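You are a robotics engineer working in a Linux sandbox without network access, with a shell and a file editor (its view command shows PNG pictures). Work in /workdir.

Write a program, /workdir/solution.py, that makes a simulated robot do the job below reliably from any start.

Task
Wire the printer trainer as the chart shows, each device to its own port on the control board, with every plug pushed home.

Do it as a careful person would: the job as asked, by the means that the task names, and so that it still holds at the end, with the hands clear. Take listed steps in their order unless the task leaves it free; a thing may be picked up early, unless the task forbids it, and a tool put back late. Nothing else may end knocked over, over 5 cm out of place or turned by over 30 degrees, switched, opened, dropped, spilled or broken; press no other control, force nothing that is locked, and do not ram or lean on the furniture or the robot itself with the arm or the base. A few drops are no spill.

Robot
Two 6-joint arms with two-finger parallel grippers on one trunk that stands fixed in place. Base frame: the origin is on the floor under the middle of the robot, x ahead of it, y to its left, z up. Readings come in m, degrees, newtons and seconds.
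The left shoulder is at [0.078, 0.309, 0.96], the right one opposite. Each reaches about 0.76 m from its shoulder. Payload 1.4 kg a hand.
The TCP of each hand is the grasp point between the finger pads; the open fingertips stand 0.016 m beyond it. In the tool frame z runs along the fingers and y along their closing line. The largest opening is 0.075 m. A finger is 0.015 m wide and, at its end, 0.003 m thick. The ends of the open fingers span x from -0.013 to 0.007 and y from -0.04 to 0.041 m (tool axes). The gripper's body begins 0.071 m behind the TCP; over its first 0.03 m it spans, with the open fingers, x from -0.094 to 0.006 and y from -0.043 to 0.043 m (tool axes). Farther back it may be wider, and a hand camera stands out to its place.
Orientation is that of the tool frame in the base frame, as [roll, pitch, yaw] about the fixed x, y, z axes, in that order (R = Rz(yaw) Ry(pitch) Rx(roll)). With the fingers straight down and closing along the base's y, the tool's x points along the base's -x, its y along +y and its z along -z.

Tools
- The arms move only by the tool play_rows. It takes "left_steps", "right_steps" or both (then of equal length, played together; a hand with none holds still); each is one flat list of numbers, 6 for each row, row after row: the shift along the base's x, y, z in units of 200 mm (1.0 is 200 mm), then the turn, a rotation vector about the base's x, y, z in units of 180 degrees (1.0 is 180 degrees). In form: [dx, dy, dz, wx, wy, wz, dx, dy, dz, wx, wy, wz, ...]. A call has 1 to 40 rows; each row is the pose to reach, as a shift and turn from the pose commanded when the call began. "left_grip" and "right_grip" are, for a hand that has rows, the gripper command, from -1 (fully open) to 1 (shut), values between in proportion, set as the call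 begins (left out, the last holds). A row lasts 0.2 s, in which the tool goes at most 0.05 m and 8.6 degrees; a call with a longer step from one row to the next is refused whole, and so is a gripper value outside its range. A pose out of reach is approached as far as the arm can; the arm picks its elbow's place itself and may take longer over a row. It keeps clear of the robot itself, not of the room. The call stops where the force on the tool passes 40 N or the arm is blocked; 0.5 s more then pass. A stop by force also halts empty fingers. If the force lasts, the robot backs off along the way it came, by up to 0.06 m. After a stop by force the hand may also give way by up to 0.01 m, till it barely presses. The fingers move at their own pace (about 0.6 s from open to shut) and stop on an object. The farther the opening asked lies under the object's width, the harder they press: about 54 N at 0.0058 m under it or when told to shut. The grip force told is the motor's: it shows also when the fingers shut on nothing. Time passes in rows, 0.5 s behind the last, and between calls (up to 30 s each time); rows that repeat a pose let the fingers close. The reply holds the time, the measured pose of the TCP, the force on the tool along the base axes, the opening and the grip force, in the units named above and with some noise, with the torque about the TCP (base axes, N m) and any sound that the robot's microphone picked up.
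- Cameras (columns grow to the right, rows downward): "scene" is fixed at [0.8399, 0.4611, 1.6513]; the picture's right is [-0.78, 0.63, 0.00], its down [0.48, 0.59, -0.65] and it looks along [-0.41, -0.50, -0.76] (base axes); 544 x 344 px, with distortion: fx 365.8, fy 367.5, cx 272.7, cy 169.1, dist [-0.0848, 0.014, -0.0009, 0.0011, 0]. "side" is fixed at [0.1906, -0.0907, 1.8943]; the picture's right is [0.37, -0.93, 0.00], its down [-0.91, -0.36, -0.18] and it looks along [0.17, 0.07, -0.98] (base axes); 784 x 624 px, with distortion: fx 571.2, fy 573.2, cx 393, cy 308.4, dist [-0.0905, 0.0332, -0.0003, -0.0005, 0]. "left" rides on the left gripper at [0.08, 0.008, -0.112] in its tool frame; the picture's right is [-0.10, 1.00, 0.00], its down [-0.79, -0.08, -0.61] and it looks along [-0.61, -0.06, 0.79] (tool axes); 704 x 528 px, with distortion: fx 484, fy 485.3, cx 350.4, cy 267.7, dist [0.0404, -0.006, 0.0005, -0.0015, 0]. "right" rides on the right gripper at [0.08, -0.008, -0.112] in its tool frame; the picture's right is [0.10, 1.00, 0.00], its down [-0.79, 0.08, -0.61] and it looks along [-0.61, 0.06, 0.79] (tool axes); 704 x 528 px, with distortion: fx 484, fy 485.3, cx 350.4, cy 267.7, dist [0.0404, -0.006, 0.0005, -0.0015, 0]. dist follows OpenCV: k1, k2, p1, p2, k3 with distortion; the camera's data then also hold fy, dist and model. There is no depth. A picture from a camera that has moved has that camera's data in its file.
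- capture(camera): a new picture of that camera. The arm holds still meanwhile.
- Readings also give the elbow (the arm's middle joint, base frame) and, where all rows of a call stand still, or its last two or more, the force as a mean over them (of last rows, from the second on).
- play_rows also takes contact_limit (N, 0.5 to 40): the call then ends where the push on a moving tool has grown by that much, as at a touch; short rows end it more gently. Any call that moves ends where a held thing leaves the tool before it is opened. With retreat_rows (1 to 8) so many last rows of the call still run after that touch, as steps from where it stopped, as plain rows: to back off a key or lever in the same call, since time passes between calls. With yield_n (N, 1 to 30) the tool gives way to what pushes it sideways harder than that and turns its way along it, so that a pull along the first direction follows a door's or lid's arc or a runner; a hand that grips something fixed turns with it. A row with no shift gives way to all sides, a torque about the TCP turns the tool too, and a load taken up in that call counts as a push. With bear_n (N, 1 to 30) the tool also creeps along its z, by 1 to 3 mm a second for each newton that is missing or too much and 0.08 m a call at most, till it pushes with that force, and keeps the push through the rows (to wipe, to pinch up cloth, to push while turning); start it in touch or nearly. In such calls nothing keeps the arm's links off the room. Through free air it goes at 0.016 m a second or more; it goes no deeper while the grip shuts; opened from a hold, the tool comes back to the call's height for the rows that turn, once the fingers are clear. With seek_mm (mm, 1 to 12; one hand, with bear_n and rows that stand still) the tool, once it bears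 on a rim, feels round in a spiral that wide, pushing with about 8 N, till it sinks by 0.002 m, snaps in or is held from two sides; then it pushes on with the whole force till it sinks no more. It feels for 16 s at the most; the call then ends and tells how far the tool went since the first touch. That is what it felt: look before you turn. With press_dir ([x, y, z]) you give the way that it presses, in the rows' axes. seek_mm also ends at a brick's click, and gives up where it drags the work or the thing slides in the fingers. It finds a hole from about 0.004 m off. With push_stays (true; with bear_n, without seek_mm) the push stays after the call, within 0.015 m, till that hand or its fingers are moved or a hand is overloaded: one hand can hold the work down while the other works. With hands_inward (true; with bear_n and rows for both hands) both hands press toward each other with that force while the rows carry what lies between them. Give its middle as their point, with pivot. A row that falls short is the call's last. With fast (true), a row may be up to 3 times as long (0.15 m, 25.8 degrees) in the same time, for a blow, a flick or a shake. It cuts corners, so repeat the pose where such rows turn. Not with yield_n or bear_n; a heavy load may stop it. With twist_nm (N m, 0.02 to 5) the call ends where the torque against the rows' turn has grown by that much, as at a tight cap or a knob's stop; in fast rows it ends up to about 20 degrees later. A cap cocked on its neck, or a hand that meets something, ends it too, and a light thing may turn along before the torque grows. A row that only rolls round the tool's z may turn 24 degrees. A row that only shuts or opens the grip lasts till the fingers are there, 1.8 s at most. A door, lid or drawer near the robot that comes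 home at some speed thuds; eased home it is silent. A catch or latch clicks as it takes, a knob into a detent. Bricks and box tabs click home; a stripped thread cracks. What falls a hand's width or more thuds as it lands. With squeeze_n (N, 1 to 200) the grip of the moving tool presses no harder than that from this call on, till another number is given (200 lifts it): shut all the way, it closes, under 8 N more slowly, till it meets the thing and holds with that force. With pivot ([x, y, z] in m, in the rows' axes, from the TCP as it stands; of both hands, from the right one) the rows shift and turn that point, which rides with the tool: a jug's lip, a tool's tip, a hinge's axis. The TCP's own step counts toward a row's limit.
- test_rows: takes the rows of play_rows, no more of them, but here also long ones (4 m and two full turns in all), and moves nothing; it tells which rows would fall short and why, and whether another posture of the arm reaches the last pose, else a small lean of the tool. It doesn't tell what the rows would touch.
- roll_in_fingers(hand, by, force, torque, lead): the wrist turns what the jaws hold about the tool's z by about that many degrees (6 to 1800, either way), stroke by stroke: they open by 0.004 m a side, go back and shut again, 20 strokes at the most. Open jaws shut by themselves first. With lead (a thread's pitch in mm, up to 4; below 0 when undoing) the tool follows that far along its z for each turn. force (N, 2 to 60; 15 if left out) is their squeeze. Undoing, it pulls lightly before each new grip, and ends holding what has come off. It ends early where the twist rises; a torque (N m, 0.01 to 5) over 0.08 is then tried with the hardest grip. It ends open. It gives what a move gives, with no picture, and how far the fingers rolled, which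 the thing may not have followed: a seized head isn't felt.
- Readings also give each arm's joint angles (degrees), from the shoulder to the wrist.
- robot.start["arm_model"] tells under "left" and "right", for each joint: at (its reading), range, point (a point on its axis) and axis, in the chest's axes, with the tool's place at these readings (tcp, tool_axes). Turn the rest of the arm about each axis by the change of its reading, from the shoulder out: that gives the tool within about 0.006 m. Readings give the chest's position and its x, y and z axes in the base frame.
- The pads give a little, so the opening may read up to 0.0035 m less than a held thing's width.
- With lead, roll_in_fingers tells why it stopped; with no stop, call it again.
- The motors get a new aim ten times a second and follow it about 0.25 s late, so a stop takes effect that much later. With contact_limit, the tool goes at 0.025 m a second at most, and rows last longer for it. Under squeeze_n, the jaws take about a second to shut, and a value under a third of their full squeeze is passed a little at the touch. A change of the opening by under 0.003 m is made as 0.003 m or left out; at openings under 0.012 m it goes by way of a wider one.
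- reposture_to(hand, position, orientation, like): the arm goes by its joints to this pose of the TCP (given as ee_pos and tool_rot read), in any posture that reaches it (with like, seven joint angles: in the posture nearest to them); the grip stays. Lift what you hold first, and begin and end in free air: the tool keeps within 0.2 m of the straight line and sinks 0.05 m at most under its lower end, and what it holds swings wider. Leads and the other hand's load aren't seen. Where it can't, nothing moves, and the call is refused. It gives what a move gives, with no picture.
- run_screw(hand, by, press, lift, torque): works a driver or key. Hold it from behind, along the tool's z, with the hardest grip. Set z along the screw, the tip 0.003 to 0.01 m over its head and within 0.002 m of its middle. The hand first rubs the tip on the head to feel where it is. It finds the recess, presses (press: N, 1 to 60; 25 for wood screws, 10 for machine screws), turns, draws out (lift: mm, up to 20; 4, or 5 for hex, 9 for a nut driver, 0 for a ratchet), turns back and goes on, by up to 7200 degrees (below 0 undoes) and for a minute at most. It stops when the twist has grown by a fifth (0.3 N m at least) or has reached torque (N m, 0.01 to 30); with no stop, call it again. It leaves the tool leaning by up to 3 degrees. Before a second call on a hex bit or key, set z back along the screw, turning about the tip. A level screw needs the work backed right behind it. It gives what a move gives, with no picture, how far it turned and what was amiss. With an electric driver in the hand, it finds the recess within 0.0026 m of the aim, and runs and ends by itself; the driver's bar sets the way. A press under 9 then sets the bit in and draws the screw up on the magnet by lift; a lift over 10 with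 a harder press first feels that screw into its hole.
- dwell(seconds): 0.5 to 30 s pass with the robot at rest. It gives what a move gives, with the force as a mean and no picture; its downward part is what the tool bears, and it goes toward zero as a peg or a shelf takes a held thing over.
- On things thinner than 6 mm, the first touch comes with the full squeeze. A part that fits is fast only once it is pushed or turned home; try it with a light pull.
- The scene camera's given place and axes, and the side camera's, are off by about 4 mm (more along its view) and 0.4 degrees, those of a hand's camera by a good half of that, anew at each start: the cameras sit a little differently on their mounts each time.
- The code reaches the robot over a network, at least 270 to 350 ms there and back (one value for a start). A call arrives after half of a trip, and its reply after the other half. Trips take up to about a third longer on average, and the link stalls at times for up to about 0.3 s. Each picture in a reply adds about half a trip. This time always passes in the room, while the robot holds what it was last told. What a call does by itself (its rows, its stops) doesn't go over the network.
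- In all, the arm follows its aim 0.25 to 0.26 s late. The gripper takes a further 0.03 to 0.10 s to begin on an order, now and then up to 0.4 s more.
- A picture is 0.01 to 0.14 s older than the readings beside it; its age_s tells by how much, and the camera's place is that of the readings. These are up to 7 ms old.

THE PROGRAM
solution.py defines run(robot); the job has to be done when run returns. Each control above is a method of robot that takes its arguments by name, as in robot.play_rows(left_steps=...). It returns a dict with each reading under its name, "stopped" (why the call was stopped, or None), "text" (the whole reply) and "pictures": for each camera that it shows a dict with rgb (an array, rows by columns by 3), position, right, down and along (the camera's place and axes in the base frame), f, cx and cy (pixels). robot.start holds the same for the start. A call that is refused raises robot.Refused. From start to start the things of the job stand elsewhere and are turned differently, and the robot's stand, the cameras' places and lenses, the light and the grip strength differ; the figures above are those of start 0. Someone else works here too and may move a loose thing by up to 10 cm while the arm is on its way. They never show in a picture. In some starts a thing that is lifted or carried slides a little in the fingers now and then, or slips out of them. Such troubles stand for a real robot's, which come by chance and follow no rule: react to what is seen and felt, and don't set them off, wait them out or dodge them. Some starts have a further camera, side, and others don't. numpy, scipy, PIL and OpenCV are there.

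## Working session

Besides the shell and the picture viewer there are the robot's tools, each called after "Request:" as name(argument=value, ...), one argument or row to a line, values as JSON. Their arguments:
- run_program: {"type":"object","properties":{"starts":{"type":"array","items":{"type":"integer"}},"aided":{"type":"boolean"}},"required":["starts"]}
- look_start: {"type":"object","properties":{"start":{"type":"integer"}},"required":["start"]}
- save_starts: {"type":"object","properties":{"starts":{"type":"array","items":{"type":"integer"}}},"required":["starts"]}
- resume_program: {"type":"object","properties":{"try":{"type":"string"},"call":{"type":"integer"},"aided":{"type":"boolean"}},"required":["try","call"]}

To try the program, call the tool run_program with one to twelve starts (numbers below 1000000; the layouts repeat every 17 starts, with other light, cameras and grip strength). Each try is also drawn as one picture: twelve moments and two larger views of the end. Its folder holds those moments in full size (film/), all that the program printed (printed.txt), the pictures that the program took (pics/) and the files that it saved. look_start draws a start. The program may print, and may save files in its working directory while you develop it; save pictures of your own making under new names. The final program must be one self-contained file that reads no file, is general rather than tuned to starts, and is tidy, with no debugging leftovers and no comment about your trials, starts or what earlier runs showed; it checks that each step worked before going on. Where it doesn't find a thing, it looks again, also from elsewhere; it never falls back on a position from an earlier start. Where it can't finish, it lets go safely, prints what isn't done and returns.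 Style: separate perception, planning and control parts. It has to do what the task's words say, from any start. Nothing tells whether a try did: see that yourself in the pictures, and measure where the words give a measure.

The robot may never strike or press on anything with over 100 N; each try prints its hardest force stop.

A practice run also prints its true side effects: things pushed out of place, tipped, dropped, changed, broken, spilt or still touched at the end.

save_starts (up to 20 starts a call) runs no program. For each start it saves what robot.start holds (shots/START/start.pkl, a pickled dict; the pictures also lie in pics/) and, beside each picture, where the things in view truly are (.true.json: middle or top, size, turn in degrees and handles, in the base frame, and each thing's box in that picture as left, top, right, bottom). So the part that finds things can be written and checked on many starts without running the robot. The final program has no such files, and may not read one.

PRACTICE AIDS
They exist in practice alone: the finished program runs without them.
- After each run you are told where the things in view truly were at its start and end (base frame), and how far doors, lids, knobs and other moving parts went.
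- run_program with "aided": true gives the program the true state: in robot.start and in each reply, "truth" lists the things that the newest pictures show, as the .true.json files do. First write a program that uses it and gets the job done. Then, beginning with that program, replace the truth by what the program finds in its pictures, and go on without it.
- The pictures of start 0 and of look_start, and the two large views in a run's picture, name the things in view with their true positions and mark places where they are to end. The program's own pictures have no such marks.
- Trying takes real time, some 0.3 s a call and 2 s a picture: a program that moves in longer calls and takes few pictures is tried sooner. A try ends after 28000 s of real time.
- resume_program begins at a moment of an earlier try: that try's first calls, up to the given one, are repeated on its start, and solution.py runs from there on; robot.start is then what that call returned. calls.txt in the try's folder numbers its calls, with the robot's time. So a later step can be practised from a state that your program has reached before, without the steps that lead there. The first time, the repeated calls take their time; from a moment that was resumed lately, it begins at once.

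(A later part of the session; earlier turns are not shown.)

```bash
cd /workdir; cat src/c_plugs.py src/d_cables.py
```

```text
# ---------------------------------------------------------------------------------------- colours

def plate_white(view):
    """Colour of the blank plate in this picture; None if too little of it shows."""
    blank = np.r_[grid(np.arange(-120, 0, 10), [-185, -170, -160, 160, 190], [12]),
                  grid([-24, -14], np.arange(-190, 191, 10), [12])] * MM
    pixels = view.project(blank)
    pixels = pixels[sample(view.clear, pixels) > 0.99]
    if len(pixels) < 12:
        return None
    colours = sample(view.rgb, pixels)
    return np.median(colours[colours[:, 0] >= np.median(colours[:, 0])], 0)


def colour_maps(view, white):
    """How far each pixel has the colour of each lead, or of a plug's nose (0 to 1)."""
    rgb = blurred(view.rgb, 0.7) / white.astype(np.float32)
    value = rgb.max(-1)
    around = cv2.blur(cv2.morphologyEx(value, cv2.MORPH_CLOSE, np.ones((61, 61), np.uint8)), (15, 15))
    red, green, blue = np.moveaxis(np.log(blurred(rgb, 0.6) + 0.03), -1, 0)
    tint = np.maximum(np.maximum(abs(red - green), abs(green - blue)), abs(red - blue))
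    maps = {'black': ramp(value / np.clip(around, 0.42, 0.72), 0.75, 0.45) * ramp(tint, 0.5, 0.25),
            'red': ramp(red - green, 0.25, 0.8) * ramp(blue - green, 0.35, 0.2) * ramp(green - blue, 0.7, 0.4),
            'yellow': ramp(green - blue, 0.3, 1.0) * ramp(red - green, 0.6, 0.4) * ramp(red - green, -0.2, -0.05),
            'blue': ramp(blue - red, 0.25, 0.8) * ramp(blue - green, 0.05, 0.25)}
    ground = cv2.medianBlur(np.clip(value[::2, ::2] * 128, 0, 255).astype(np.uint8), 41) / np.float32(128)
    ground = np.clip(cv2.resize(ground, value.shape[::-1]), 0.45, 0.8)
    maps['nose'] = (0.5 * ramp(value / ground, 0.6, 0.9) + 0.5 * ramp(value / ground, 1.0, 1.3)) * ramp(tint, 0.5, 0.3)
    return maps


class Evidence:
    """What a picture says for and against leads (-1 to 1), given the things that hide or resemble them."""

    def __init__(self, view, white, scene):
        self.view, self.white, self.eye = view, white, view.pose[:3, 3]
        self.colours = colour_maps(view, white)
        self.shading = blurred(view.rgb, 0.7) / white.astype(np.float32)
        self.shade = np.sqrt(blurred(self.shading.max(-1), 1.2))
        self.cover = np.full(view.clear.shape, 9.0, np.float32)  # distance of the nearest standing thing
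        beyond, on_plate = self.grounds(scene)
        self.alike = {colour: beyond.copy() for colour in COLOURS} | {'nose': beyond | on_plate}
        for solid, colour in scene.solids()[2:]:
            depths = (solid - self.eye) @ view.pose[:3, 2]
            if depths.min() > 0.01:
                mask = view.outline([solid], margin=3)
                self.cover[mask] = np.minimum(self.cover[mask], depths.mean())
                self.alike[colour or 'nose'] |= mask
        self.layers = {}

    def grounds(self, scene):
        """Masks of the pixels that show the chart or something off the table, and of those on the plate."""
        rows, columns = np.mgrid[2:self.cover.shape[0]:4, 2:self.cover.shape[1]:4]
        pixels = np.c_[columns.ravel(), rows.ravel()]

        def on(box, margin=0.0):
            return within(self.view.at_height(pixels, box[1, 2]), box, margin)

        beyond = ~on(TABLE, 3 * MM)
        if scene.chart is not None:
            eye, rays = carry(inv(scene.chart), [self.eye])[0], self.view.rays(pixels) @ scene.chart[:3, :3]
            reach = -eye[0] / rays[:, 0]
            hits = eye[1:] + reach[:, None] * rays[:, 1:] - [0, CHART_SIZE[1] / 2]
            beyond |= (reach > 0) & (abs(hits) < CHART_SIZE / 2 + 5 * MM).all(1)
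        return [cv2.resize(mask.reshape(rows.shape).astype(np.uint8), self.cover.shape[::-1]) > 0
                for mask in (beyond, on(PLATE) & ~on(BOARD))]

    def without(self, plugs):
        """The evidence that is left when these plugs are accounted for."""
        rest = copy.copy(self)
        solids = [np.r_[plug.solid(), carry(plug.frame, corners(*BOOT_BOX))] for plug in plugs if self.shows(plug.middle())]
        taken = self.view.outline(solids, margin=2)
        rest.alike, rest.layers = {colour: mask | taken for colour, mask in self.alike.items()}, {}
        return rest

    def votes(self, colour):
        return np.minimum(2 * self.colours[colour] - 1, np.where(self.alike[colour], 0.15, 1)) * self.view.clear

    def layer(self, colour, blur):
        """Votes for the colour, for a nose and for a boot, with the cover's distance."""
        if (colour, blur) not in self.layers:
            votes = blurred(np.dstack([self.votes(kind) for kind in (colour, 'nose', 'black')]), blur)
            self.layers[colour, blur] = np.dstack([votes, self.cover])
        return self.layers[colour, blur]

    def clutter(self):
        """Where any lead shows, with a rim round it."""
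        if 'clutter' not in self.layers:
            votes = np.max([self.votes(colour) for colour in COLOURS], 0).astype(np.float32)
            self.layers['clutter'] = cv2.dilate(ramp(votes, 0.2, 0.8), np.ones((7, 7), np.uint8))
        return self.layers['clutter']

    def steps(self, colour):
        """The shading, with how far an edge at each pixel counts for a plug of the colour."""
        if colour not in self.layers:
            weight = self.view.clear * np.where(self.alike[colour], np.float32(0.4), 1)
            self.layers[colour] = np.dstack([self.shading, weight])
        return self.layers[colour]

    def read(self, layer, local):
        """Votes at points of the camera's frame; none is against a point that may be hidden."""
        values = sample(layer, self.view.pixels(local))
        return np.maximum(values[..., :-1], np.where(local[..., 2:] > values[..., -1:], 0, -1))

    def local(self, points):
        return (points - self.eye) @ self.view.pose[:3, :3]

    def shows(self, points):
        return sample(self.view.clear, self.view.project(points)) > 0.5


def climb(score, spread, rounds=10, count=160, start=None):
    """The step that scores best, found by drawing ever closer round the best of random steps."""
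    generator = np.random.default_rng(0)
    best = middle = np.zeros(len(spread)) if start is None else start
    scatter = np.diag(np.square(spread))
    for _ in range(rounds):
        steps = np.r_[[best, middle], generator.multivariate_normal(middle, scatter, count, method='cholesky')]
        scores = score(steps)
        elite = steps[np.argsort(-scores)[:count // 8]]
        scatter = 0.25 * scatter + 0.75 * (elite - middle).T @ (elite - middle) / len(elite)
        best, middle = elite[0], elite.mean(0)
    return best, scores.max()


# ---------------------------------------------------------------------------------------- chart

def find_chart(sights):
    """The chart's frame by its three coloured bars; None if they do not show."""
    along = np.linspace(*CHART_BAR_ENDS + [3 * MM, -3 * MM], 12)
    ys = np.r_[along, CHART_BAR_ENDS + [-12 * MM, 12 * MM]]
    weights = np.r_[np.ones(12), -2, -2] / 12

    def score(places, blur):
        frames, total = chart_frame(places), 0
        for colour, height in CHART_BARS.items():
            points = carry(frames, grid([0], ys, [height]))
            votes = sum(sample(blurred(s.colours[colour] * s.view.clear, blur), s.view.project(points)) for s in sights)
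            total = total + np.sqrt(np.maximum(votes @ weights, 0))
        return total

    seeds = grid(np.arange(0.1, 0.34, 5 * MM), np.arange(-0.16, 0.161, 0.02), np.arange(-24, 25, 3) * DEG)
    start = seeds[score(seeds, 3).argmax()]
    place, value = climb(lambda places: score(places, 1.5), [4 * MM, 12 * MM, 2 * DEG], 6, start=start)
    return chart_frame(place) if value > 0.8 else None


# ---------------------------------------------------------------------------------------- plugs

def blocked(points, eyes, box):
    """Whether a box stands between points (n, m, 3) and their eyes (n, 3)."""
    inverse = 1 / (eyes[:, None] - points + np.float32(1e-9))
    one, other = (box[0] - points) * inverse, (box[1] - points) * inverse
    enter, leave = np.minimum(one, other), np.maximum(one, other)
    enter = np.maximum(np.maximum(enter[..., 0], enter[..., 1]), enter[..., 2])
    return np.minimum(np.minimum(leave[..., 0], leave[..., 1]), leave[..., 2]) > np.maximum(enter, 0)


class Block:
    """A rounded box with sample points on the three faces and nine edges that show from its upper corner."""
    CORNERS = np.array([[1, 1], [1, -1], [-1, 1]])  # the inner edge and the two of the outline

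    def __init__(self, box, radius, count, hiders):
        self.middle, self.half, self.radius = box.mean(0), (box[1] - box[0]) / 2, radius
        self.hiders = [hider.astype(np.float32) for hider in hiders]
        cells = (np.arange(count) * 2 + 1) / count - 1
        self.faces = np.concatenate([np.roll(grid([1], cells, cells), a, 1) for a in range(3)]) * self.half
        self.areas = 4 * self.half.prod() / self.half / count ** 2
        edges = np.array([[np.roll(grid(np.linspace(-0.8, 0.8, 5), [i], [j]), a, 1) for i, j in self.CORNERS] for a in range(3)])
        self.edges = edges * (self.half - radius)
        self.borders = (edges == 1).all(2)

    def turned(self, points, eyes):
        """The points mirrored to the side of each eye, and which of them nothing hides."""
        points = (self.middle + np.sign(eyes - self.middle)[:, None] * points).astype(np.float32)
        return points, ~np.any([blocked(points, eyes, hider) for hider in self.hiders], 0)

    def patches(self, eyes):
        """Points on the faces, with the area that each stands for as seen from the eye."""
        points, shown = self.turned(self.faces, eyes)
        sight = eyes - self.middle
        slant = np.maximum(abs(sight) - self.half, 0) / norm(sight, axis=1, keepdims=True)
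        return points, shown * np.repeat(slant * self.areas, len(self.faces) // 3, 1)

    def outlines(self, eyes):
        """Points on the edges (eyes, direction, corner, along, 3), and which of them show."""
        sight = abs(eyes - self.middle)
        bulge = np.zeros((len(eyes), 3, 3, 1, 3))
        for a in range(3):
            others = [(a + 1) % 3, (a + 2) % 3]
            bulge[:, a, :, 0][..., others] = unit(sight[:, others[::-1]])[:, None] * self.CORNERS
            bulge[:, a, 0, 0, others] = np.sqrt(0.5)
        points, shown = self.turned((self.edges + self.radius * bulge).reshape(len(eyes), -1, 3), eyes)
        facing = ((sight > self.half)[:, None, None] & self.borders).any(-1)
        return points.reshape(-1, 3, 3, 5, 3), shown.reshape(-1, 3, 3, 5) & facing[..., None]


class PlugModel:
    """Scores poses of a plug against pictures."""
    TRAIL = (np.outer([22, 25.5, 30, 36], [0, 0, -1]) * MM).astype(np.float32)  # boot and first stretch of cable
    TRAIL_AREAS = np.array([35, 30, 30, 20]) * MM ** 2
    FULL_AREA, FULL_LENGTH = 450 * MM ** 2, 100 * MM

    def __init__(self, colour):
        self.colour = colour
        body, nose = body_box(colour), nose_box(colour)
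        self.body, self.nose = Block(body, 1.1 * MM, 4, [nose, BOOT_BOX]), Block(nose, 0.5 * MM, 3, [body])
        self.corners = np.r_[corners(*body), corners(*nose)]

    def areas(self, sight, local, eyes, distance):
        """Votes of the faces less their unevenness, weighted by the room that they take up in the picture."""
        layer, total = sight.layer(self.colour, 2.0), 0
        for kind, block in enumerate((self.body, self.nose)):
            points, areas = block.patches(eyes)
            points = carry(local, points)
            shade = sample(sight.shade, sight.view.pixels(points)).reshape(len(eyes), 3, -1)
            weights = areas.reshape(shade.shape) + 1e-12
            uneven = abs(shade - np.average(shade, 2, weights)[..., None]).reshape(areas.shape)
            total = total + ((sight.read(layer, points)[..., kind] - ramp(uneven, 0.01, 0.1)) * areas).sum(1)
        trail = np.broadcast_to(self.TRAIL, (len(eyes), 4, 3))
        areas = self.TRAIL_AREAS * ~blocked(trail, eyes, self.nose.hiders[0]) * norm(unit(eyes)[:, :2], axis=1)[:, None]
        total = total + (sight.read(layer, carry(local, trail))[..., ::2].max(-1) * areas).sum(1)
        return total * (distance / norm(eyes - self.body.middle, axis=1)) ** 2 / self.FULL_AREA

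    def edges(self, sight, local, eyes, masked):
        """Steps of brightness or colour across the edges."""
        total = 0
        for block in (self.body, self.nose):
            points, shown = block.outlines(eyes)
            if block is self.nose:
                shown &= points[..., 2] > 0.9 * MM
            pixels = sight.view.pixels(carry(local, points.reshape(len(eyes), -1, 3))).reshape(-1, 3, 3, 5, 2)
            along = pixels[..., -1, :] - pixels[..., 0, :]
            across = unit(along)[..., None, ::-1] * np.float32([1, -1])
            one, other = (sample(sight.steps(self.colour), pixels + side * across) for side in (1, -1))
            step = norm(((one - other)[..., :3] * shown[..., None]).sum(-2), axis=-1) / np.maximum(shown.sum(-1), 1)
            weight = (shown * np.minimum(one[..., 3], other[..., 3]) if masked else shown).mean(-1)
            # An inner edge that falls together with the outline must not count twice.
            apart = abs(((pixels[:, :, 1:, 2] - pixels[:, :, :1, 2]) * across[:, :, :1, 0]).sum(-1))
            weight[:, :, 0] *= ramp(np.where(weight[:, :, 1:] > 0, apart, 9).min(-1), 2, 5)
            length = norm(along, axis=-1) * norm(eyes, axis=1)[:, None, None] / sight.view.lens[0, 0] / 0.7
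            total = total + (np.log1p(step / 0.02) / 3.3 * weight * length).sum((1, 2))
        return total / self.FULL_LENGTH

    def score(self, frames, sights, around, edges=1.0, masked=True):
        """Sum over the pictures, each good for about one, of poses near a point."""
        total = 0
        for sight in sights:
            local = (inv(sight.view.pose) @ frames).astype(np.float32)
            eyes = -(local[:, None, :3, 3] @ local[:, :3, :3])[:, 0]
            total = total + self.areas(sight, local, eyes, norm(sight.eye - around))
            if edges:
                total = total + edges * self.edges(sight, local, eyes, masked)
        return total / (1 + edges)


MODELS = {colour: PlugModel(colour) for colour in COLOURS}
PLUG_TURNS = np.concatenate([plug_turn(*grid(np.arange(count) / count * 2 * np.pi, [dip * DEG], np.arange(4) * np.pi / 4).T)
                             for dip, count in ((-65, 6), (-40, 12), (-18, 16), (0, 20), (18, 16), (40, 12), (62, 8), (85, 3))])


def resting(frames, model, relief):
    """Log prior of poses: a plug does not sink into things, and mostly lies flat on them."""
    heights = relief.clearance(carry(frames, model.corners))
    lowest, second_face = heights.min(1), np.sort(heights[:, :8], 1)[:, 3]
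    return (-0.3 * ramp(-lowest, 0.5 * MM, 8 * MM) - 0.1 * ramp(lowest, 0.5 * MM, 6 * MM)
            - 0.05 * ramp(lowest, 0, 40 * MM) - 0.1 * ramp(second_face, 1 * MM, 6 * MM))


def refine_plug(colour, frame, sights, relief, spread=(2 * MM, 9 * DEG), rounds=8):
    """The plug that fits best near a pose."""
    model, back = MODELS[colour], pose([0, 0, BODY_LENGTH / 2])
    middle = frame @ inv(back)

    def score(steps):
        frames = nudged(middle, steps) @ back
        return model.score(frames, sights, middle[:3, 3]) + resting(frames, model, relief)

    step, value = climb(score, np.repeat(spread, 3), rounds, 120)
    return Plug(colour, nudged(middle, step) @ back, value)


def realign_plug(plug, sight):
    """The plug shifted over the table to where this picture shows it; its quality is that in this picture."""
    def score(steps):
        frames = shifted(plug.frame, np.c_[steps, np.zeros(len(steps))])
        return MODELS[plug.colour].score(frames, [sight], plug.middle()) - (norm(steps, axis=1) / 0.03) ** 2

    step, value = climb(score, [4 * MM] * 2, 5)
    return Plug(plug.colour, shifted(plug.frame, [*step, 0]), value)


def fit_plug(colour, middle, sights, relief):
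    """The plug that fits best with its body about a point, however it is turned."""
    model, back = MODELS[colour], pose([0, 0, BODY_LENGTH / 2])
    middles = pose(middle, PLUG_TURNS)
    scores = model.score(middles @ back, sights, middle, edges=0)
    middles = np.repeat(middles[np.argsort(-scores)[:150]], 8, 0)
    frames = nudged(middles, np.random.default_rng(0).normal(0, np.repeat([2.5 * MM, 6 * DEG], 3), (1200, 6))) @ back
    scores = model.score(frames, sights, middle, edges=0) + resting(frames, model, relief)
    fits = []
    for _ in range(4):
        best = frames[scores.argmax()]
        fits.append(refine_plug(colour, best, sights, relief, (1.5 * MM, 10 * DEG), 4))
        scores = np.where(frames[:, :3, 2] @ best[:3, 2] > 0.8, -9, scores)
    best = max(fits, key=lambda plug: plug.quality).frame
    return max((refine_plug(colour, best @ pose(turn=about(2, roll)), sights, relief, (1.2 * MM, 8 * DEG), 6)
                for roll in (0, np.pi / 3, -np.pi / 3)), key=lambda plug: plug.quality)


def blob_votes(sight, colour, points):
    """Whether a patch of the colour, as thick as a plug's body, shows at each point."""
    thickness = [cv2.distanceTransform(((sight.colours[colour] > level) & sight.view.clear).astype(np.uint8), cv2.DIST_L2, 3)
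                 for level in (0.55, 0.15)]
    local = sight.local(points)
    pixels = sight.view.pixels(local)
    values = sample(np.dstack(thickness + [sight.alike[colour], sight.cover]), pixels)
    radii = values[:, :2] * local[:, 2:] / sight.view.lens[0, 0]
    votes = ((2 * ramp(radii, 1.5 * MM, 6 * MM) - 1) * (radii < 16 * MM) - [0, 0.25]).max(1)
    return np.clip(votes, np.where(local[:, 2] > values[:, 3], 0, -1), 1 - 0.8 * values[:, 2]) * sample(sight.view.clear, pixels)


def showing_best(sights, point):
    """The few pictures that show a point from nearest."""
    return sorted((sight for sight in sights if sight.shows(point)), key=lambda sight: norm(sight.eye - point))[:5]


def find_plugs(colour, sights, points, relief, most):
    """Loose plugs of a colour with their bodies near some of the points, the surest first."""
    prior = -0.25 * ramp(relief.clearance(points), 7 * MM, 30 * MM)
    plugs, votes = [], sum(blob_votes(sight, colour, points) for sight in sights)
    for _ in range(most + 3):
        best = (votes + prior).argmax()
        if (votes + prior)[best] < 0.6 or len(plugs) == most:
            break
        showing = showing_best(sights, points[best])
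        plug = fit_plug(colour, points[best], showing, relief)
        plug.total = (votes + prior)[best]; plug.views = len(showing)
        prior[norm(points - points[best], axis=1) < 10 * MM] = -9
        if plug.quality > 0.5 * len(showing) ** 0.8:
            plugs.append(plug)
            prior[norm(points - plug.middle(), axis=1) < 10 * MM] = -9
            sights = [sight.without([plug]) for sight in sights]
            votes = sum(blob_votes(sight, colour, points) for sight in sights)
    return plugs


def resting_places(relief, low, high, height):
    """Points between two corners of the table, up to a height over what is below them."""
    step = 4 * MM
    low, high = np.maximum(low[:2], TABLE[0, :2]), np.minimum(high[:2], TABLE[1, :2])
    points = grid(np.arange(low[0], high[0], step), np.arange(low[1], high[1], step), np.arange(6 * MM, 0.1, step))
    return points[(relief.clearance(points) > 4 * MM) & (relief.clearance(points, 20 * MM) < height)]


def fit_hold(hold, sight, spread, doubt=lambda frames: 0):
    """How a plug sits in the fingers, given how it is expected to; also the quality of the fit.

    One picture tells little of the distance: doubt(frames) adds squared deviations from what else is known.
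    """
    model, tool, spread = MODELS[hold.colour], sight.view.tool, np.array(spread)
    around = plug_middle(tool @ hold.frame())

    def score(steps):
        frames = tool @ hold.frame(steps)
        return model.score(frames, [sight], around, 2.5, masked=False) - (((steps / spread) ** 2).sum(1) + doubt(frames)) / 150

    seeds = np.random.default_rng(0).normal(0, spread, (2500, 4))
    scores, fits = score(seeds), []
    for _ in range(4):
        start = seeds[scores.argmax()]
        fits.append(climb(score, np.minimum(spread, [1.5 * MM, 0.5 * MM, 1.5 * MM, 5 * DEG]), 8, 100, start))
        scores[abs(seeds[:, 3] - start[3]) < spread[3] / 3] = -9
    step, quality = max(fits, key=lambda fit: fit[1])
    return hold.moved(step), quality


def seated_quality(socket, sights):
    """How well the pictures show a plug in a socket, on average; None if none shows the socket."""
    frame = seated(socket)
    showing = showing_best(sights, plug_middle(frame))
    return MODELS[socket.colour].score(frame[None], showing, plug_middle(frame))[0] / len(showing) if showing else None


# ---------------------------------------------------------------------------------------- cables

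class Trail:
    """The likely courses of a cable from a plug's tail, followed step by step through the pictures."""
    STEP = 8 * MM

    def __init__(self, frame, colour, sights, relief, length, width=300):
        generator = np.random.default_rng(0)
        self.points, self.ways = [plug_tail(frame)[None]], [-frame[None, :3, 2]]
        self.scores, self.parents = [np.zeros(1)], [np.zeros(1, int)]
        for _ in range(round(length / self.STEP)):
            parents = np.resize(np.arange(len(self.points[-1])), 14 * width)
            bends = generator.normal(0, 0.22, (len(parents), 3))
            before = self.ways[-1][parents]
            ways = unit(before + np.cross(bends, before))
            both = self.points[-1][parents, None] + ways[:, None] * [[self.STEP / 2], [self.STEP]]
            votes = np.array([sight.read(sight.layer(colour, 2.0), sight.local(both))[..., 0].mean(1) for sight in sights])
            height = relief.clearance(both[:, 1])
            scores = (self.scores[-1][parents] + (0.25 * votes + 0.5 * np.minimum(votes, 0)).sum(0)
                      - 3 * (1 - (ways * before).sum(1)) - ramp(height, 0, -6 * MM) - 0.04 * ramp(height, 4 * MM, 10 * MM))
            order = np.argsort(-scores)
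            cells = np.c_[np.round(both[order, 1] / (3 * MM)), np.round(ways[order] * 2)] @ 512.0 ** np.arange(6)
            kept = order[np.sort(np.unique(cells, return_index=True)[1])[:width]]
            for history, new in zip((self.points, self.ways, self.scores, self.parents), (both[:, 1], ways, scores, parents)):
                history.append(new[kept])

    def course(self, step=-1, index=0):
        points = []
        for i in range(step % len(self.points), -1, -1):
            points.append(self.points[i][index])
            index = self.parents[i][index]
        return np.array(points[::-1])

    def joined(self, other):
        """The best course of a lead's length that runs from this plug to the other: its score and points."""
        best, course, count = -np.inf, None, round(CABLE_LENGTH / self.STEP)
        for i in range(2, len(self.points), 3):
            for j in range(max(count - i - 3, 0), min(count - i + 4, len(other.points))):
                apart = cdist(self.points[i], other.points[j], 'sqeuclidean') / (5 * MM) ** 2
                scores = (self.scores[i][:, None] + other.scores[j] - apart - 4 * (1 + self.ways[i] @ other.ways[j].T)
                          - 0.5 * (i + j - count) ** 2)
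                if scores.max() > best:
                    a, b = np.unravel_index(scores.argmax(), scores.shape)
                    best, course = scores.max(), np.r_[self.course(i, a), other.course(j, b)[-2::-1]]
        return best, course


def crowding(sights, points):
    """How surely a cable or plug is at each point (0 to 1): all the pictures that show the point must agree."""
    worst, count = np.ones(points.shape[:-1]), np.zeros(points.shape[:-1])
    for sight in sights:
        pixels = sight.view.project(points)
        shown = sample(sight.view.clear, pixels) > 0.5
        worst = np.minimum(worst, np.where(shown, sample(sight.clutter(), pixels), 1))
        count += shown
    return worst * np.minimum(count, 2) ** 2 / 4


def mate_odds(socket, plugs, before, sights, relief):
    """Log odds of each loose plug being the other end of the lead in the socket.

    The cable should run from the socket to it and to no other plug, and it should have moved since before.
    """
    root = Trail(seated(socket), socket.colour, sights, relief, 0.25)
    trails = [Trail(plug.frame, plug.colour, sights, relief, 0.25) for plug in plugs]
    odds = []
    for plug, trail in zip(plugs, trails):
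        link = root.joined(trail)[0]
        rival = max([trail.joined(other)[0] for other in trails if other is not trail], default=0)
        moved = min([norm(plug.solid().mean(0) - other.solid().mean(0)) for other in before], default=1)
        plug.why = (link, rival, moved)
        odds.append(0.5 * np.clip(link, -8, 14) - 0.3 * np.clip(rival, 0, 12) + 6 * ramp(moved, 4 * MM, 20 * MM))
    return np.array(odds)
```

```bash
cd /workdir; cat src/b_views.py; ls dev; cat dev/x_common.py dev/x1.py dev/mkx.sh dev/mk3.sh; cat dev/hooks*.py
```

```text
# ==================================================================================== PERCEPTION
# ---------------------------------------------------------------------------------------- pictures

class View:
    """A picture, rid of its distortion, and the pose of its camera (x right, y down, z along)."""

    def __init__(self, picture):
        self.lens = np.array([[picture['f'], 0, picture['cx']],
                              [0, picture.get('fy', picture['f']), picture['cy']], [0, 0, 1.0]])
        source = cv2.initUndistortRectifyMap(self.lens, np.array(picture.get('dist', np.zeros(5)), float), None,
                                             self.lens, picture['rgb'].shape[1::-1], cv2.CV_32FC1)
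        self.rgb = cv2.remap(picture['rgb'], *source, cv2.INTER_CUBIC, borderMode=cv2.BORDER_REPLICATE)
        self.pose = pose(picture['position'], squared_up(np.c_[picture['right'], picture['down'], picture['along']]))
        self.clear = np.ones(self.rgb.shape[:2], bool)  # not hidden by the hand

    def project(self, points, camera=None):
        camera = self.pose if camera is None else camera
        return self.pixels((points - camera[:3, 3]) @ camera[:3, :3])

    def pixels(self, local):
        return local[..., :2] / np.maximum(local[..., 2:], 1e-3) * np.diag(self.lens)[:2] + self.lens[:2, 2]

    def rays(self, pixels):
        flat = (pixels - self.lens[:2, 2]) / np.diag(self.lens)[:2]
        return unit(np.c_[flat, np.ones(len(flat))] @ self.pose[:3, :3].T)

    def at_height(self, pixels, height):
        rays = self.rays(pixels)
        return self.pose[:3, 3] + rays * ((height - self.pose[2, 3]) / np.minimum(rays[:, 2], -1e-3))[:, None]

    def outline(self, solids, camera=None, margin=0):
        """Mask of convex solids, each given by its corners."""
        mask = np.zeros(self.clear.shape, np.uint8)
        for solid in solids:
            pixels = np.clip(self.project(solid.reshape(-1, 3), camera), -5000, 5000)
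            cv2.fillConvexPoly(mask, cv2.convexHull(np.round(pixels).astype(np.int32)), 1)
        return cv2.dilate(mask, np.ones((2 * margin + 1,) * 2, np.uint8)) > 0

    def mask_hand(self, mount, gap):
        fingers = [finger_sections(gap, side) for side in (-1, 1)]
        self.clear = ~self.outline([f[i:i + 2] for f in fingers for i in range(len(f) - 1)], mount, 7)
        self.clear[410:] = self.clear[:4] = self.clear[:, :6] = self.clear[:, -6:] = False


def sample(image, pixels, outside=0.0):
    """The image read between its pixels, for an array (..., 2) of places."""
    flat = pixels.reshape(-1, 2).astype(np.float32)
    rows = np.resize(flat, (len(flat) // 1024 + 1, 1024, 2))
    values = cv2.remap(image.astype(np.float32, copy=False), rows, None, cv2.INTER_LINEAR,
                       borderValue=(outside,) * 4)
    return values.reshape((-1,) + image.shape[2:])[:len(flat)].reshape(pixels.shape[:-1] + image.shape[2:])


def blurred(image, sigma):
    return cv2.GaussianBlur(image.astype(np.float32), (0, 0), sigma)


# ---------------------------------------------------------------------------------------- trainer

def greenness(view):
    red, green, blue = np.moveaxis(blurred(view.rgb, 0.6), -1, 0) + 3
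    return ramp(green / red, 1.25, 1.6) * ramp(green / blue, 1.1, 1.3)


def find_trainer(views):
    """Rough pose of the trainer in the base frame, by its green board; None if no picture shows it."""
    step = 4 * MM
    xs, ys = np.arange(0.1, 0.85, step), np.arange(-0.65, 0.65, step)
    plane = grid(xs, ys, [TABLE_HEIGHT + BOARD[1, 2]])
    green = sum(sample(greenness(v) * v.clear, v.project(plane)) for v in views).reshape(len(xs), len(ys))
    green = np.minimum(green, 1).astype(np.float32)
    around = np.arange(-48, 49) * step
    best, place = 0.0, None
    for yaw in np.arange(-30, 31, 2) * DEG:
        local = abs(grid(around, around, [0]) @ about(2, yaw))[:, :2]
        inside = (local < (BOARD[1] - BOARD[0])[:2] / 2).all(1).reshape(len(around), -1).astype(np.float32)
        cover = blurred(cv2.filter2D(green, -1, inside / inside.sum(), borderType=cv2.BORDER_CONSTANT), 2)
        if cover.max() > best:
            i, j = np.unravel_index(cover.argmax(), cover.shape)
            best, place = cover.max(), pose([xs[i], ys[j], TABLE_HEIGHT], about(2, yaw))
    return place @ pose([-BOARD[:, 0].mean(), 0, 0]) if best > 0.3 else None


class TrainerEdges:
    """Points on the level edges of the plate, the board and the sockets, with their bright sides."""

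    def __init__(self, sockets):
        rows = [self.rectangle(np.r_[part[:, :2].mean(0), part[1, 2]], (part[1] - part[0])[:2] / 2, count, 4 * MM, *kind)
                for part, count, kind in ((PLATE, 40, (-1, 0)), (BOARD, 30, (1, -1)))]
        for socket in sockets:
            if not socket.filled:
                rows.append(self.rectangle(socket.mouth, socket.hole(), 4, 1.2 * MM, 1, 0))
                if socket.mouth[0] < BOARD[1, 0]:
                    rows.append(self.rectangle(socket.mouth, socket.shell(), 4, 2 * MM, -1, 1))
        rows = np.vstack(rows)
        self.points, self.bright, self.facing = rows[:, :3], rows[:, 3:6], rows[:, 6]

    @staticmethod
    def rectangle(middle, half, count, margin, outward, facing):
        """facing: +1 or -1 if the edge shows only from its bright or its dark side, else 0."""
        axes = np.eye(3)
        return [np.r_[middle + side * half[a] * axes[a] + t * axes[1 - a], side * outward * axes[a], facing]
                for a in (0, 1) for side in (-1, 1)
                for t in np.linspace(margin - half[1 - a], half[1 - a] - margin, count)]

    def seen(self, view, camera):
        """Indices, pixels and picture normals of the points that the camera should see."""
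        pixels = view.project(self.points, camera)
        along = view.project(self.points + np.cross(UP, self.bright) * MM, camera) - pixels
        across = view.project(self.points + self.bright * MM, camera) - pixels
        normals = unit(np.c_[-along[:, 1], along[:, 0]])
        normals *= np.sign((normals * across).sum(1))[:, None]
        sight = camera[:3, 3] - self.points
        shown = ((sample(view.clear, pixels) > 0.99) & (sight @ camera[:3, 2] < -0.03)
                 & (self.facing * (sight * self.bright).sum(1) >= 0))
        return np.flatnonzero(shown), pixels[shown], normals[shown]

    def search(self, view, camera):
        """Wide search for the camera's pose: shifts of the picture at several rolls and distances."""
        image = cv2.pyrDown(np.log(blurred(view.rgb[..., 0], 0.7) + 12))
        gx, gy = cv2.Sobel(image, cv2.CV_32F, 1, 0) / 8, cv2.Sobel(image, cv2.CV_32F, 0, 1) / 8
        size, reach = np.hypot(gx, gy) + 1e-6, 45
        layers = []
        for angle in np.arange(16) * np.pi / 8:
            layer = ramp(size, 0, 0.12) * ramp((gx * np.cos(angle) + gy * np.sin(angle)) / size, 0.8, 1)
            layer = cv2.dilate((layer * view.clear[::2, ::2]).astype(np.float32), np.ones((3, 3)))
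            layers.append(np.pad(blurred(layer, 1), reach + 1))
        best, found = -1, camera
        for roll, ahead in grid(np.arange(-9, 9.1, 1.5) * DEG, [-0.018, 0, 0.018]):
            trial = camera @ pose([0, 0, ahead], about(2, roll))
            _, pixels, normals = self.seen(view, trial)
            bins = np.round(np.arctan2(normals[:, 1], normals[:, 0]) * 8 / np.pi).astype(int) % 16
            votes = np.zeros((2 * reach + 1,) * 2, np.float32)
            for (u, v), k in zip(np.round(pixels / 2).astype(int) + 1, bins):
                votes += layers[k][v:v + 2 * reach + 1, u:u + 2 * reach + 1]
            if votes.max() > best:
                v, u = np.array(np.unravel_index(votes.argmax(), votes.shape)) - reach
                best, found = votes.max(), trial @ pose(turn=rotation(np.array([v, -u, 0]) * 1.74 / view.lens[0, 0]))
        return found

    def fit(self, view, camera, expected, spread, reaches):
        """Draws the camera's pose onto the edges.  Gives the pose, its information and the share matched."""
        soft, plain = np.log(blurred(view.rgb[..., 0], 0.7) + 12), blurred(view.rgb[..., 0], 0.6) / 100
        weight, information, share = inv(spread), np.zeros((6, 6)), 0.0
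        for reach in reaches:
            index, pixels, normals = self.seen(view, camera)
            if len(index) < 12:
                return expected, np.zeros((6, 6)), 0.0
            pixels, found = rising_edges(soft if reach > 2 else plain, pixels, normals, reach)
            points, pixels, normals = self.points[index[found]], pixels[found], normals[found]
            for _ in range(4):
                misses = np.array([((view.project(points, c) - pixels) * normals).sum(1)
                                   for c in nudged(camera, np.eye(7, 6, -1) * 1e-6)])
                slope = (misses[1:] - misses[0]) / 1e-6
                trust = 1 / (1 + (misses[0] / (0.2 * reach)) ** 2)
                information = (slope * trust) @ slope.T
                pull = slope @ (trust * misses[0]) + weight @ offset(camera, expected)
                camera = nudged(camera, -np.linalg.solve(information + weight, pull))
            share = (abs(misses[0]) < 0.7).sum() / len(index)
        return camera, information, share


def rising_edges(image, pixels, normals, reach):
    """The strongest step from dark to bright along each normal, and whether there is one."""
    steps = np.arange(-reach - 1, reach + 1.01, 0.5)
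    line = pixels[:, None] + steps[:, None] * normals[:, None]
    along = np.c_[-normals[:, 1], normals[:, 0]][:, None]
    profile = np.mean([sample(image, line + k * along, np.nan) for k in (-1, 0, 1)], 0)
    rise = np.nan_to_num(profile[:, 2:] - profile[:, :-2])
    peak = (rise[:, 1:-1] >= rise[:, :-2]) & (rise[:, 1:-1] > rise[:, 2:])
    score = peak * np.minimum(rise[:, 1:-1], 0.3) * (1 - 0.5 * abs(steps[2:-2]) / reach)
    best = score.argmax(1)
    before, top, after = (rise[np.arange(len(best)), best + k] for k in (0, 1, 2))
    shift = steps[best + 2] + 0.25 * (before - after) / np.minimum(before - 2 * top + after, -1e-9)
    return pixels + np.clip(shift, -reach, reach)[:, None] * normals, score.max(1) > 0.03


class Calibration:
    """Where an arm truly is, learnt from its camera's pictures of the trainer (a Kalman filter).

    The state holds each joint's offset, sag and play, the camera's mount and the trainer's place.
    """

    def __init__(self, kinematics, trainer, mount):
        self.kinematics, self.trainer, self.nominal_mount = kinematics, trainer, mount
        self.state = np.r_[np.zeros(6), 0, 0.05, -0.1, 0.55, 0.4, 0, 0.2, 0.07, 0.02, 0.1, 0.1, 0.1, np.zeros(10)] * DEG
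        self.spread = np.diag(np.r_[np.array([1.5, 1.5, 1.5, 2.5, 3, 3, 0.01, 0.1, 0.15, 0.4, 0.4, 0.1] + [0.1] * 6) * DEG,
                                    [2 * MM] * 3, [0.25 * DEG] * 3, 12 * MM, 12 * MM, 4 * MM, 2 * DEG] ** 2)
        self.pictures = 0

    def errors(self, q, driven, state):
        return state[..., :6] + state[..., 6:12] * self.kinematics.weight_torque(q) - state[..., 12:18] * driven

    def place(self, state=None):
        """The trainer's pose in the base frame."""
        state = self.state if state is None else state
        return nudged(self.trainer, np.insert(state[..., 24:], [3, 3], 0, -1))

    def mount(self, state=None):
        state = self.state if state is None else state
        return self.nominal_mount @ nudged(np.eye(4), state[..., 18:24])

    def tool(self, q, driven=0, state=None):
        """True tool poses for joint readings; driven tells which way each motor presses (-1 to 1)."""
        state = self.state if state is None else state
        return inv(self.place(state)) @ self.kinematics.forward(q + self.errors(q, driven, state))

    def posture(self, tool, driven=0, margin=4 * DEG):
        """Joint readings that give these true tool poses; NaN where they are out of reach."""
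        q = self.kinematics.inverse(self.place() @ tool)
        q = q - self.errors(np.nan_to_num(q), driven, self.state)
        low, high = self.kinematics.limits
        within = ((q > low + margin) & (q < high - margin)).all(-1) & (q[..., 2] > 25 * DEG)
        return np.where(within[..., None], q, np.nan)

    def update(self, view, q, driven, edges):
        """Sets the view's pose, from the trainer's edges as far as they show, and learns from it."""
        def predict(state):
            states = state + np.eye(29, 28, -1) * 1e-6
            cameras = self.tool(q, driven, states) @ self.mount(states)
            return cameras[0], offset(cameras[1:], cameras[0]).T / 1e-6

        expected, slope = predict(self.state)
        noise = slope[:, :6] @ slope[:, :6].T * (0.07 * DEG) ** 2
        spread = slope @ self.spread @ slope.T + noise
        view.pose = expected
        if self.pictures < 3:
            camera, information, share = edges.fit(view, edges.search(view, expected), expected, spread, (8, 6, 4, 3, 2, 2))
        else:
            camera, information, share = edges.fit(view, expected, expected, spread, (7, 4, 3, 2, 2))
        step = offset(camera, expected)
        view.share, view.step = share, step
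        if share < (0.5 if self.pictures < 4 else 0.35) or step @ inv(spread) @ step > 60:
            return False
        before, predicted = self.state, expected
        for _ in range(3):
            total = slope @ self.spread @ slope.T + noise + inv(information + np.eye(6))
            gain = self.spread @ slope.T @ inv(total)
            self.state = before + gain @ (offset(camera, predicted) + slope @ (self.state - before))
            predicted, slope = predict(self.state)
        self.spread = self.spread - gain @ total @ gain.T
        self.pictures += 1
        view.pose = camera
        return True
base.py
bot2.py
cam.py
crop.py
dbg.py
e1.py
e10.py
e11.py
e12.py
e13.py
e2.py
e3.py
e4.py
e5.py
e6.py
e7.py
e8.py
e9.py
ed.py
hook.py
kin.py
lg.sh
load.py
mk.sh
mk2.sh
mk3.sh
mkx.sh
mont.py
rig.py
rl.py
t1.py
t10.py
t11.py
t12.py
t13.py
t14.py
t15.py
t16.py
t17.py
t18.py
t19.py
t2.py
t20.py
t21.py
t3.py
t4.py
t5.py
t6.py
t7.py
t8.py
t9.py
track.py
trainers.pkl
util.py
x1.py
x_common.py

def true_hold(job):
    a=job.arm; T=a.tool(); p=carry(T,[PINCH])[0]; truth_near(job,p)
    c=[(np.array(t['centre'])-CENTRE[0],t) for t in ROBOT[0].truth if 'plug' in t['name']]
    if not c: return 'none'
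    c,t=min(c,key=lambda c:norm(c[0]-p)); loc=carry(inv(T),[c])[0]
    h=level((t['yaw']+90)*DEG)*np.sin(t['tilt']*DEG); v=np.cos(t['tilt']*DEG)*UP
    if h@T[:3,0]<0: h=-h
    th=[np.arctan2((T[:3,:3].T@n)[0],(T[:3,:3].T@n)[2])/DEG for n in (h-v,-h-v,h+v)]
    return 'true %s tilt %d th %s'%(mm(loc),t['tilt'],np.round(th))
def st(job,tag,look=True):
    a=job.arm; r=ROBOT[0].last; g=r.get(a.hand+'_gripper_force')
    if look:
        F=a.force; s=_look(job)
    P('>>',tag,'pinch',mm(carry(a.tool(),[PINCH])[0]),hl(a.tool()),'gap %.1f grip %s'%(a.gap*1e3,g),'F',a.force,true_hold(job) if look else '')
def _look(job): return job.look()
def setup(job,hands=('right',)):
    job.locate_trainer(); job.arms=[a for a in job.arms if a.hand in hands]
    for arm in job.arms: job.sights+=job.calibrate(arm)
def grab(job,side=-1,colour='black',lean=None):
    relief=job.scene.relief(); job.sights=[]
    spots=grid(np.linspace(-0.15,0.1,12),side*np.linspace(0.2,0.29,4),[8*MM])
    for _ in range(2): job.sights.append(job.view(spots,job.sights))
    plugs=job.note_plugs(colour,resting_places(relief,np.array([-0.22,min(side*.14,side*.42)]),np.array([0.2,max(side*.14,side*.42)]),22*MM),relief)
    sockets=[s for s in job.scene.sockets if s.colour==colour]
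    arm,plug,grasp=job.choose_grasp(plugs,sockets,None); job.use(arm)
    plug,grasp=job.approach(plug,grasp,sockets,None); job.take(plug,grasp); return sockets
def work(job):
    setup(job); arm=job.arms[0]
    for trial,(lean,z0,sq) in enumerate([(-30,4,1),(-30,4,0),(-30,-3,1)]):
      try:
        sockets=grab(job); st(job,'taken'); arm.jaws(0); st(job,'54N')
        hold=job.hold; x=carry(arm.tool(),[PINCH])[0][0]
        wall=Wall(np.array([np.clip(x,-.11,0),-.2,0]),level(-np.pi/2),np.array(.012),np.array(-np.pi/2)); way=level(wall.heading)
        first=shifted(wall.touching(hold,lean*DEG,z0*MM),way*(7 if z0>0 else 35)*MM)
        arm.travel(job.relief(),shifted(first,10*MM*UP),0.07); arm.relax(); st(job,'over'); job.inspect(job.look(),4*MM); hold=job.hold
        first=shifted(wall.touching(hold,lean*DEG,z0*MM),way*(7 if z0>0 else 35)*MM)
        arm.lower(PINCH,carry(first,[PINCH])[0],3*MM,2); st(job,'low')
        if sq: arm.jaws(0,sq,4)
        else: arm.play([],opening=arm.gap+0.9*MM,hold=4,squeeze_n=200)
        st(job,'loose')
        tools=shifted(first,np.outer(np.arange(1,15)*3*MM,-way)); cmds=arm.with_lag(arm.posture(tools))[0]
        for k in range(0,14,2):
            arm.play(cmds[k:k+2],hold=2); st(job,'stroke %d'%(3*k+6))
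        arm.jaws(0); st(job,'shut'); arm.line(shifted(arm.tool(),way*8*MM+25*MM*UP)); st(job,'away')
        job.hold=hold.turned(20*DEG); job.inspect(job.look(),10*MM,angle_spread=25*DEG)
        arm.travel(job.relief(),pose([-.03+.04*trial,-.25,.045],hand_turn(-90*DEG,20*DEG)),0.07); arm.relax(); job.let_go()
      except Setback as e:
        if job.hold: job.let_go()
Job.work=work
cd /workdir; x=$1; shift; cat src/*.py dev/dbg.py dev/hook.py dev/x_common.py dev/$x.py > solution.py; for a in "$@"; do echo "$a" >> solution.py; done; python3 -c "exec(open('solution.py').read())"
cd /workdir; cat src/*.py dev/dbg.py dev/hook.py > solution.py; for a in "$@"; do echo "$a" >> solution.py; done; python3 -c "exec(open('solution.py').read())"cat: 'dev/hooks*.py': No such file or directory
```

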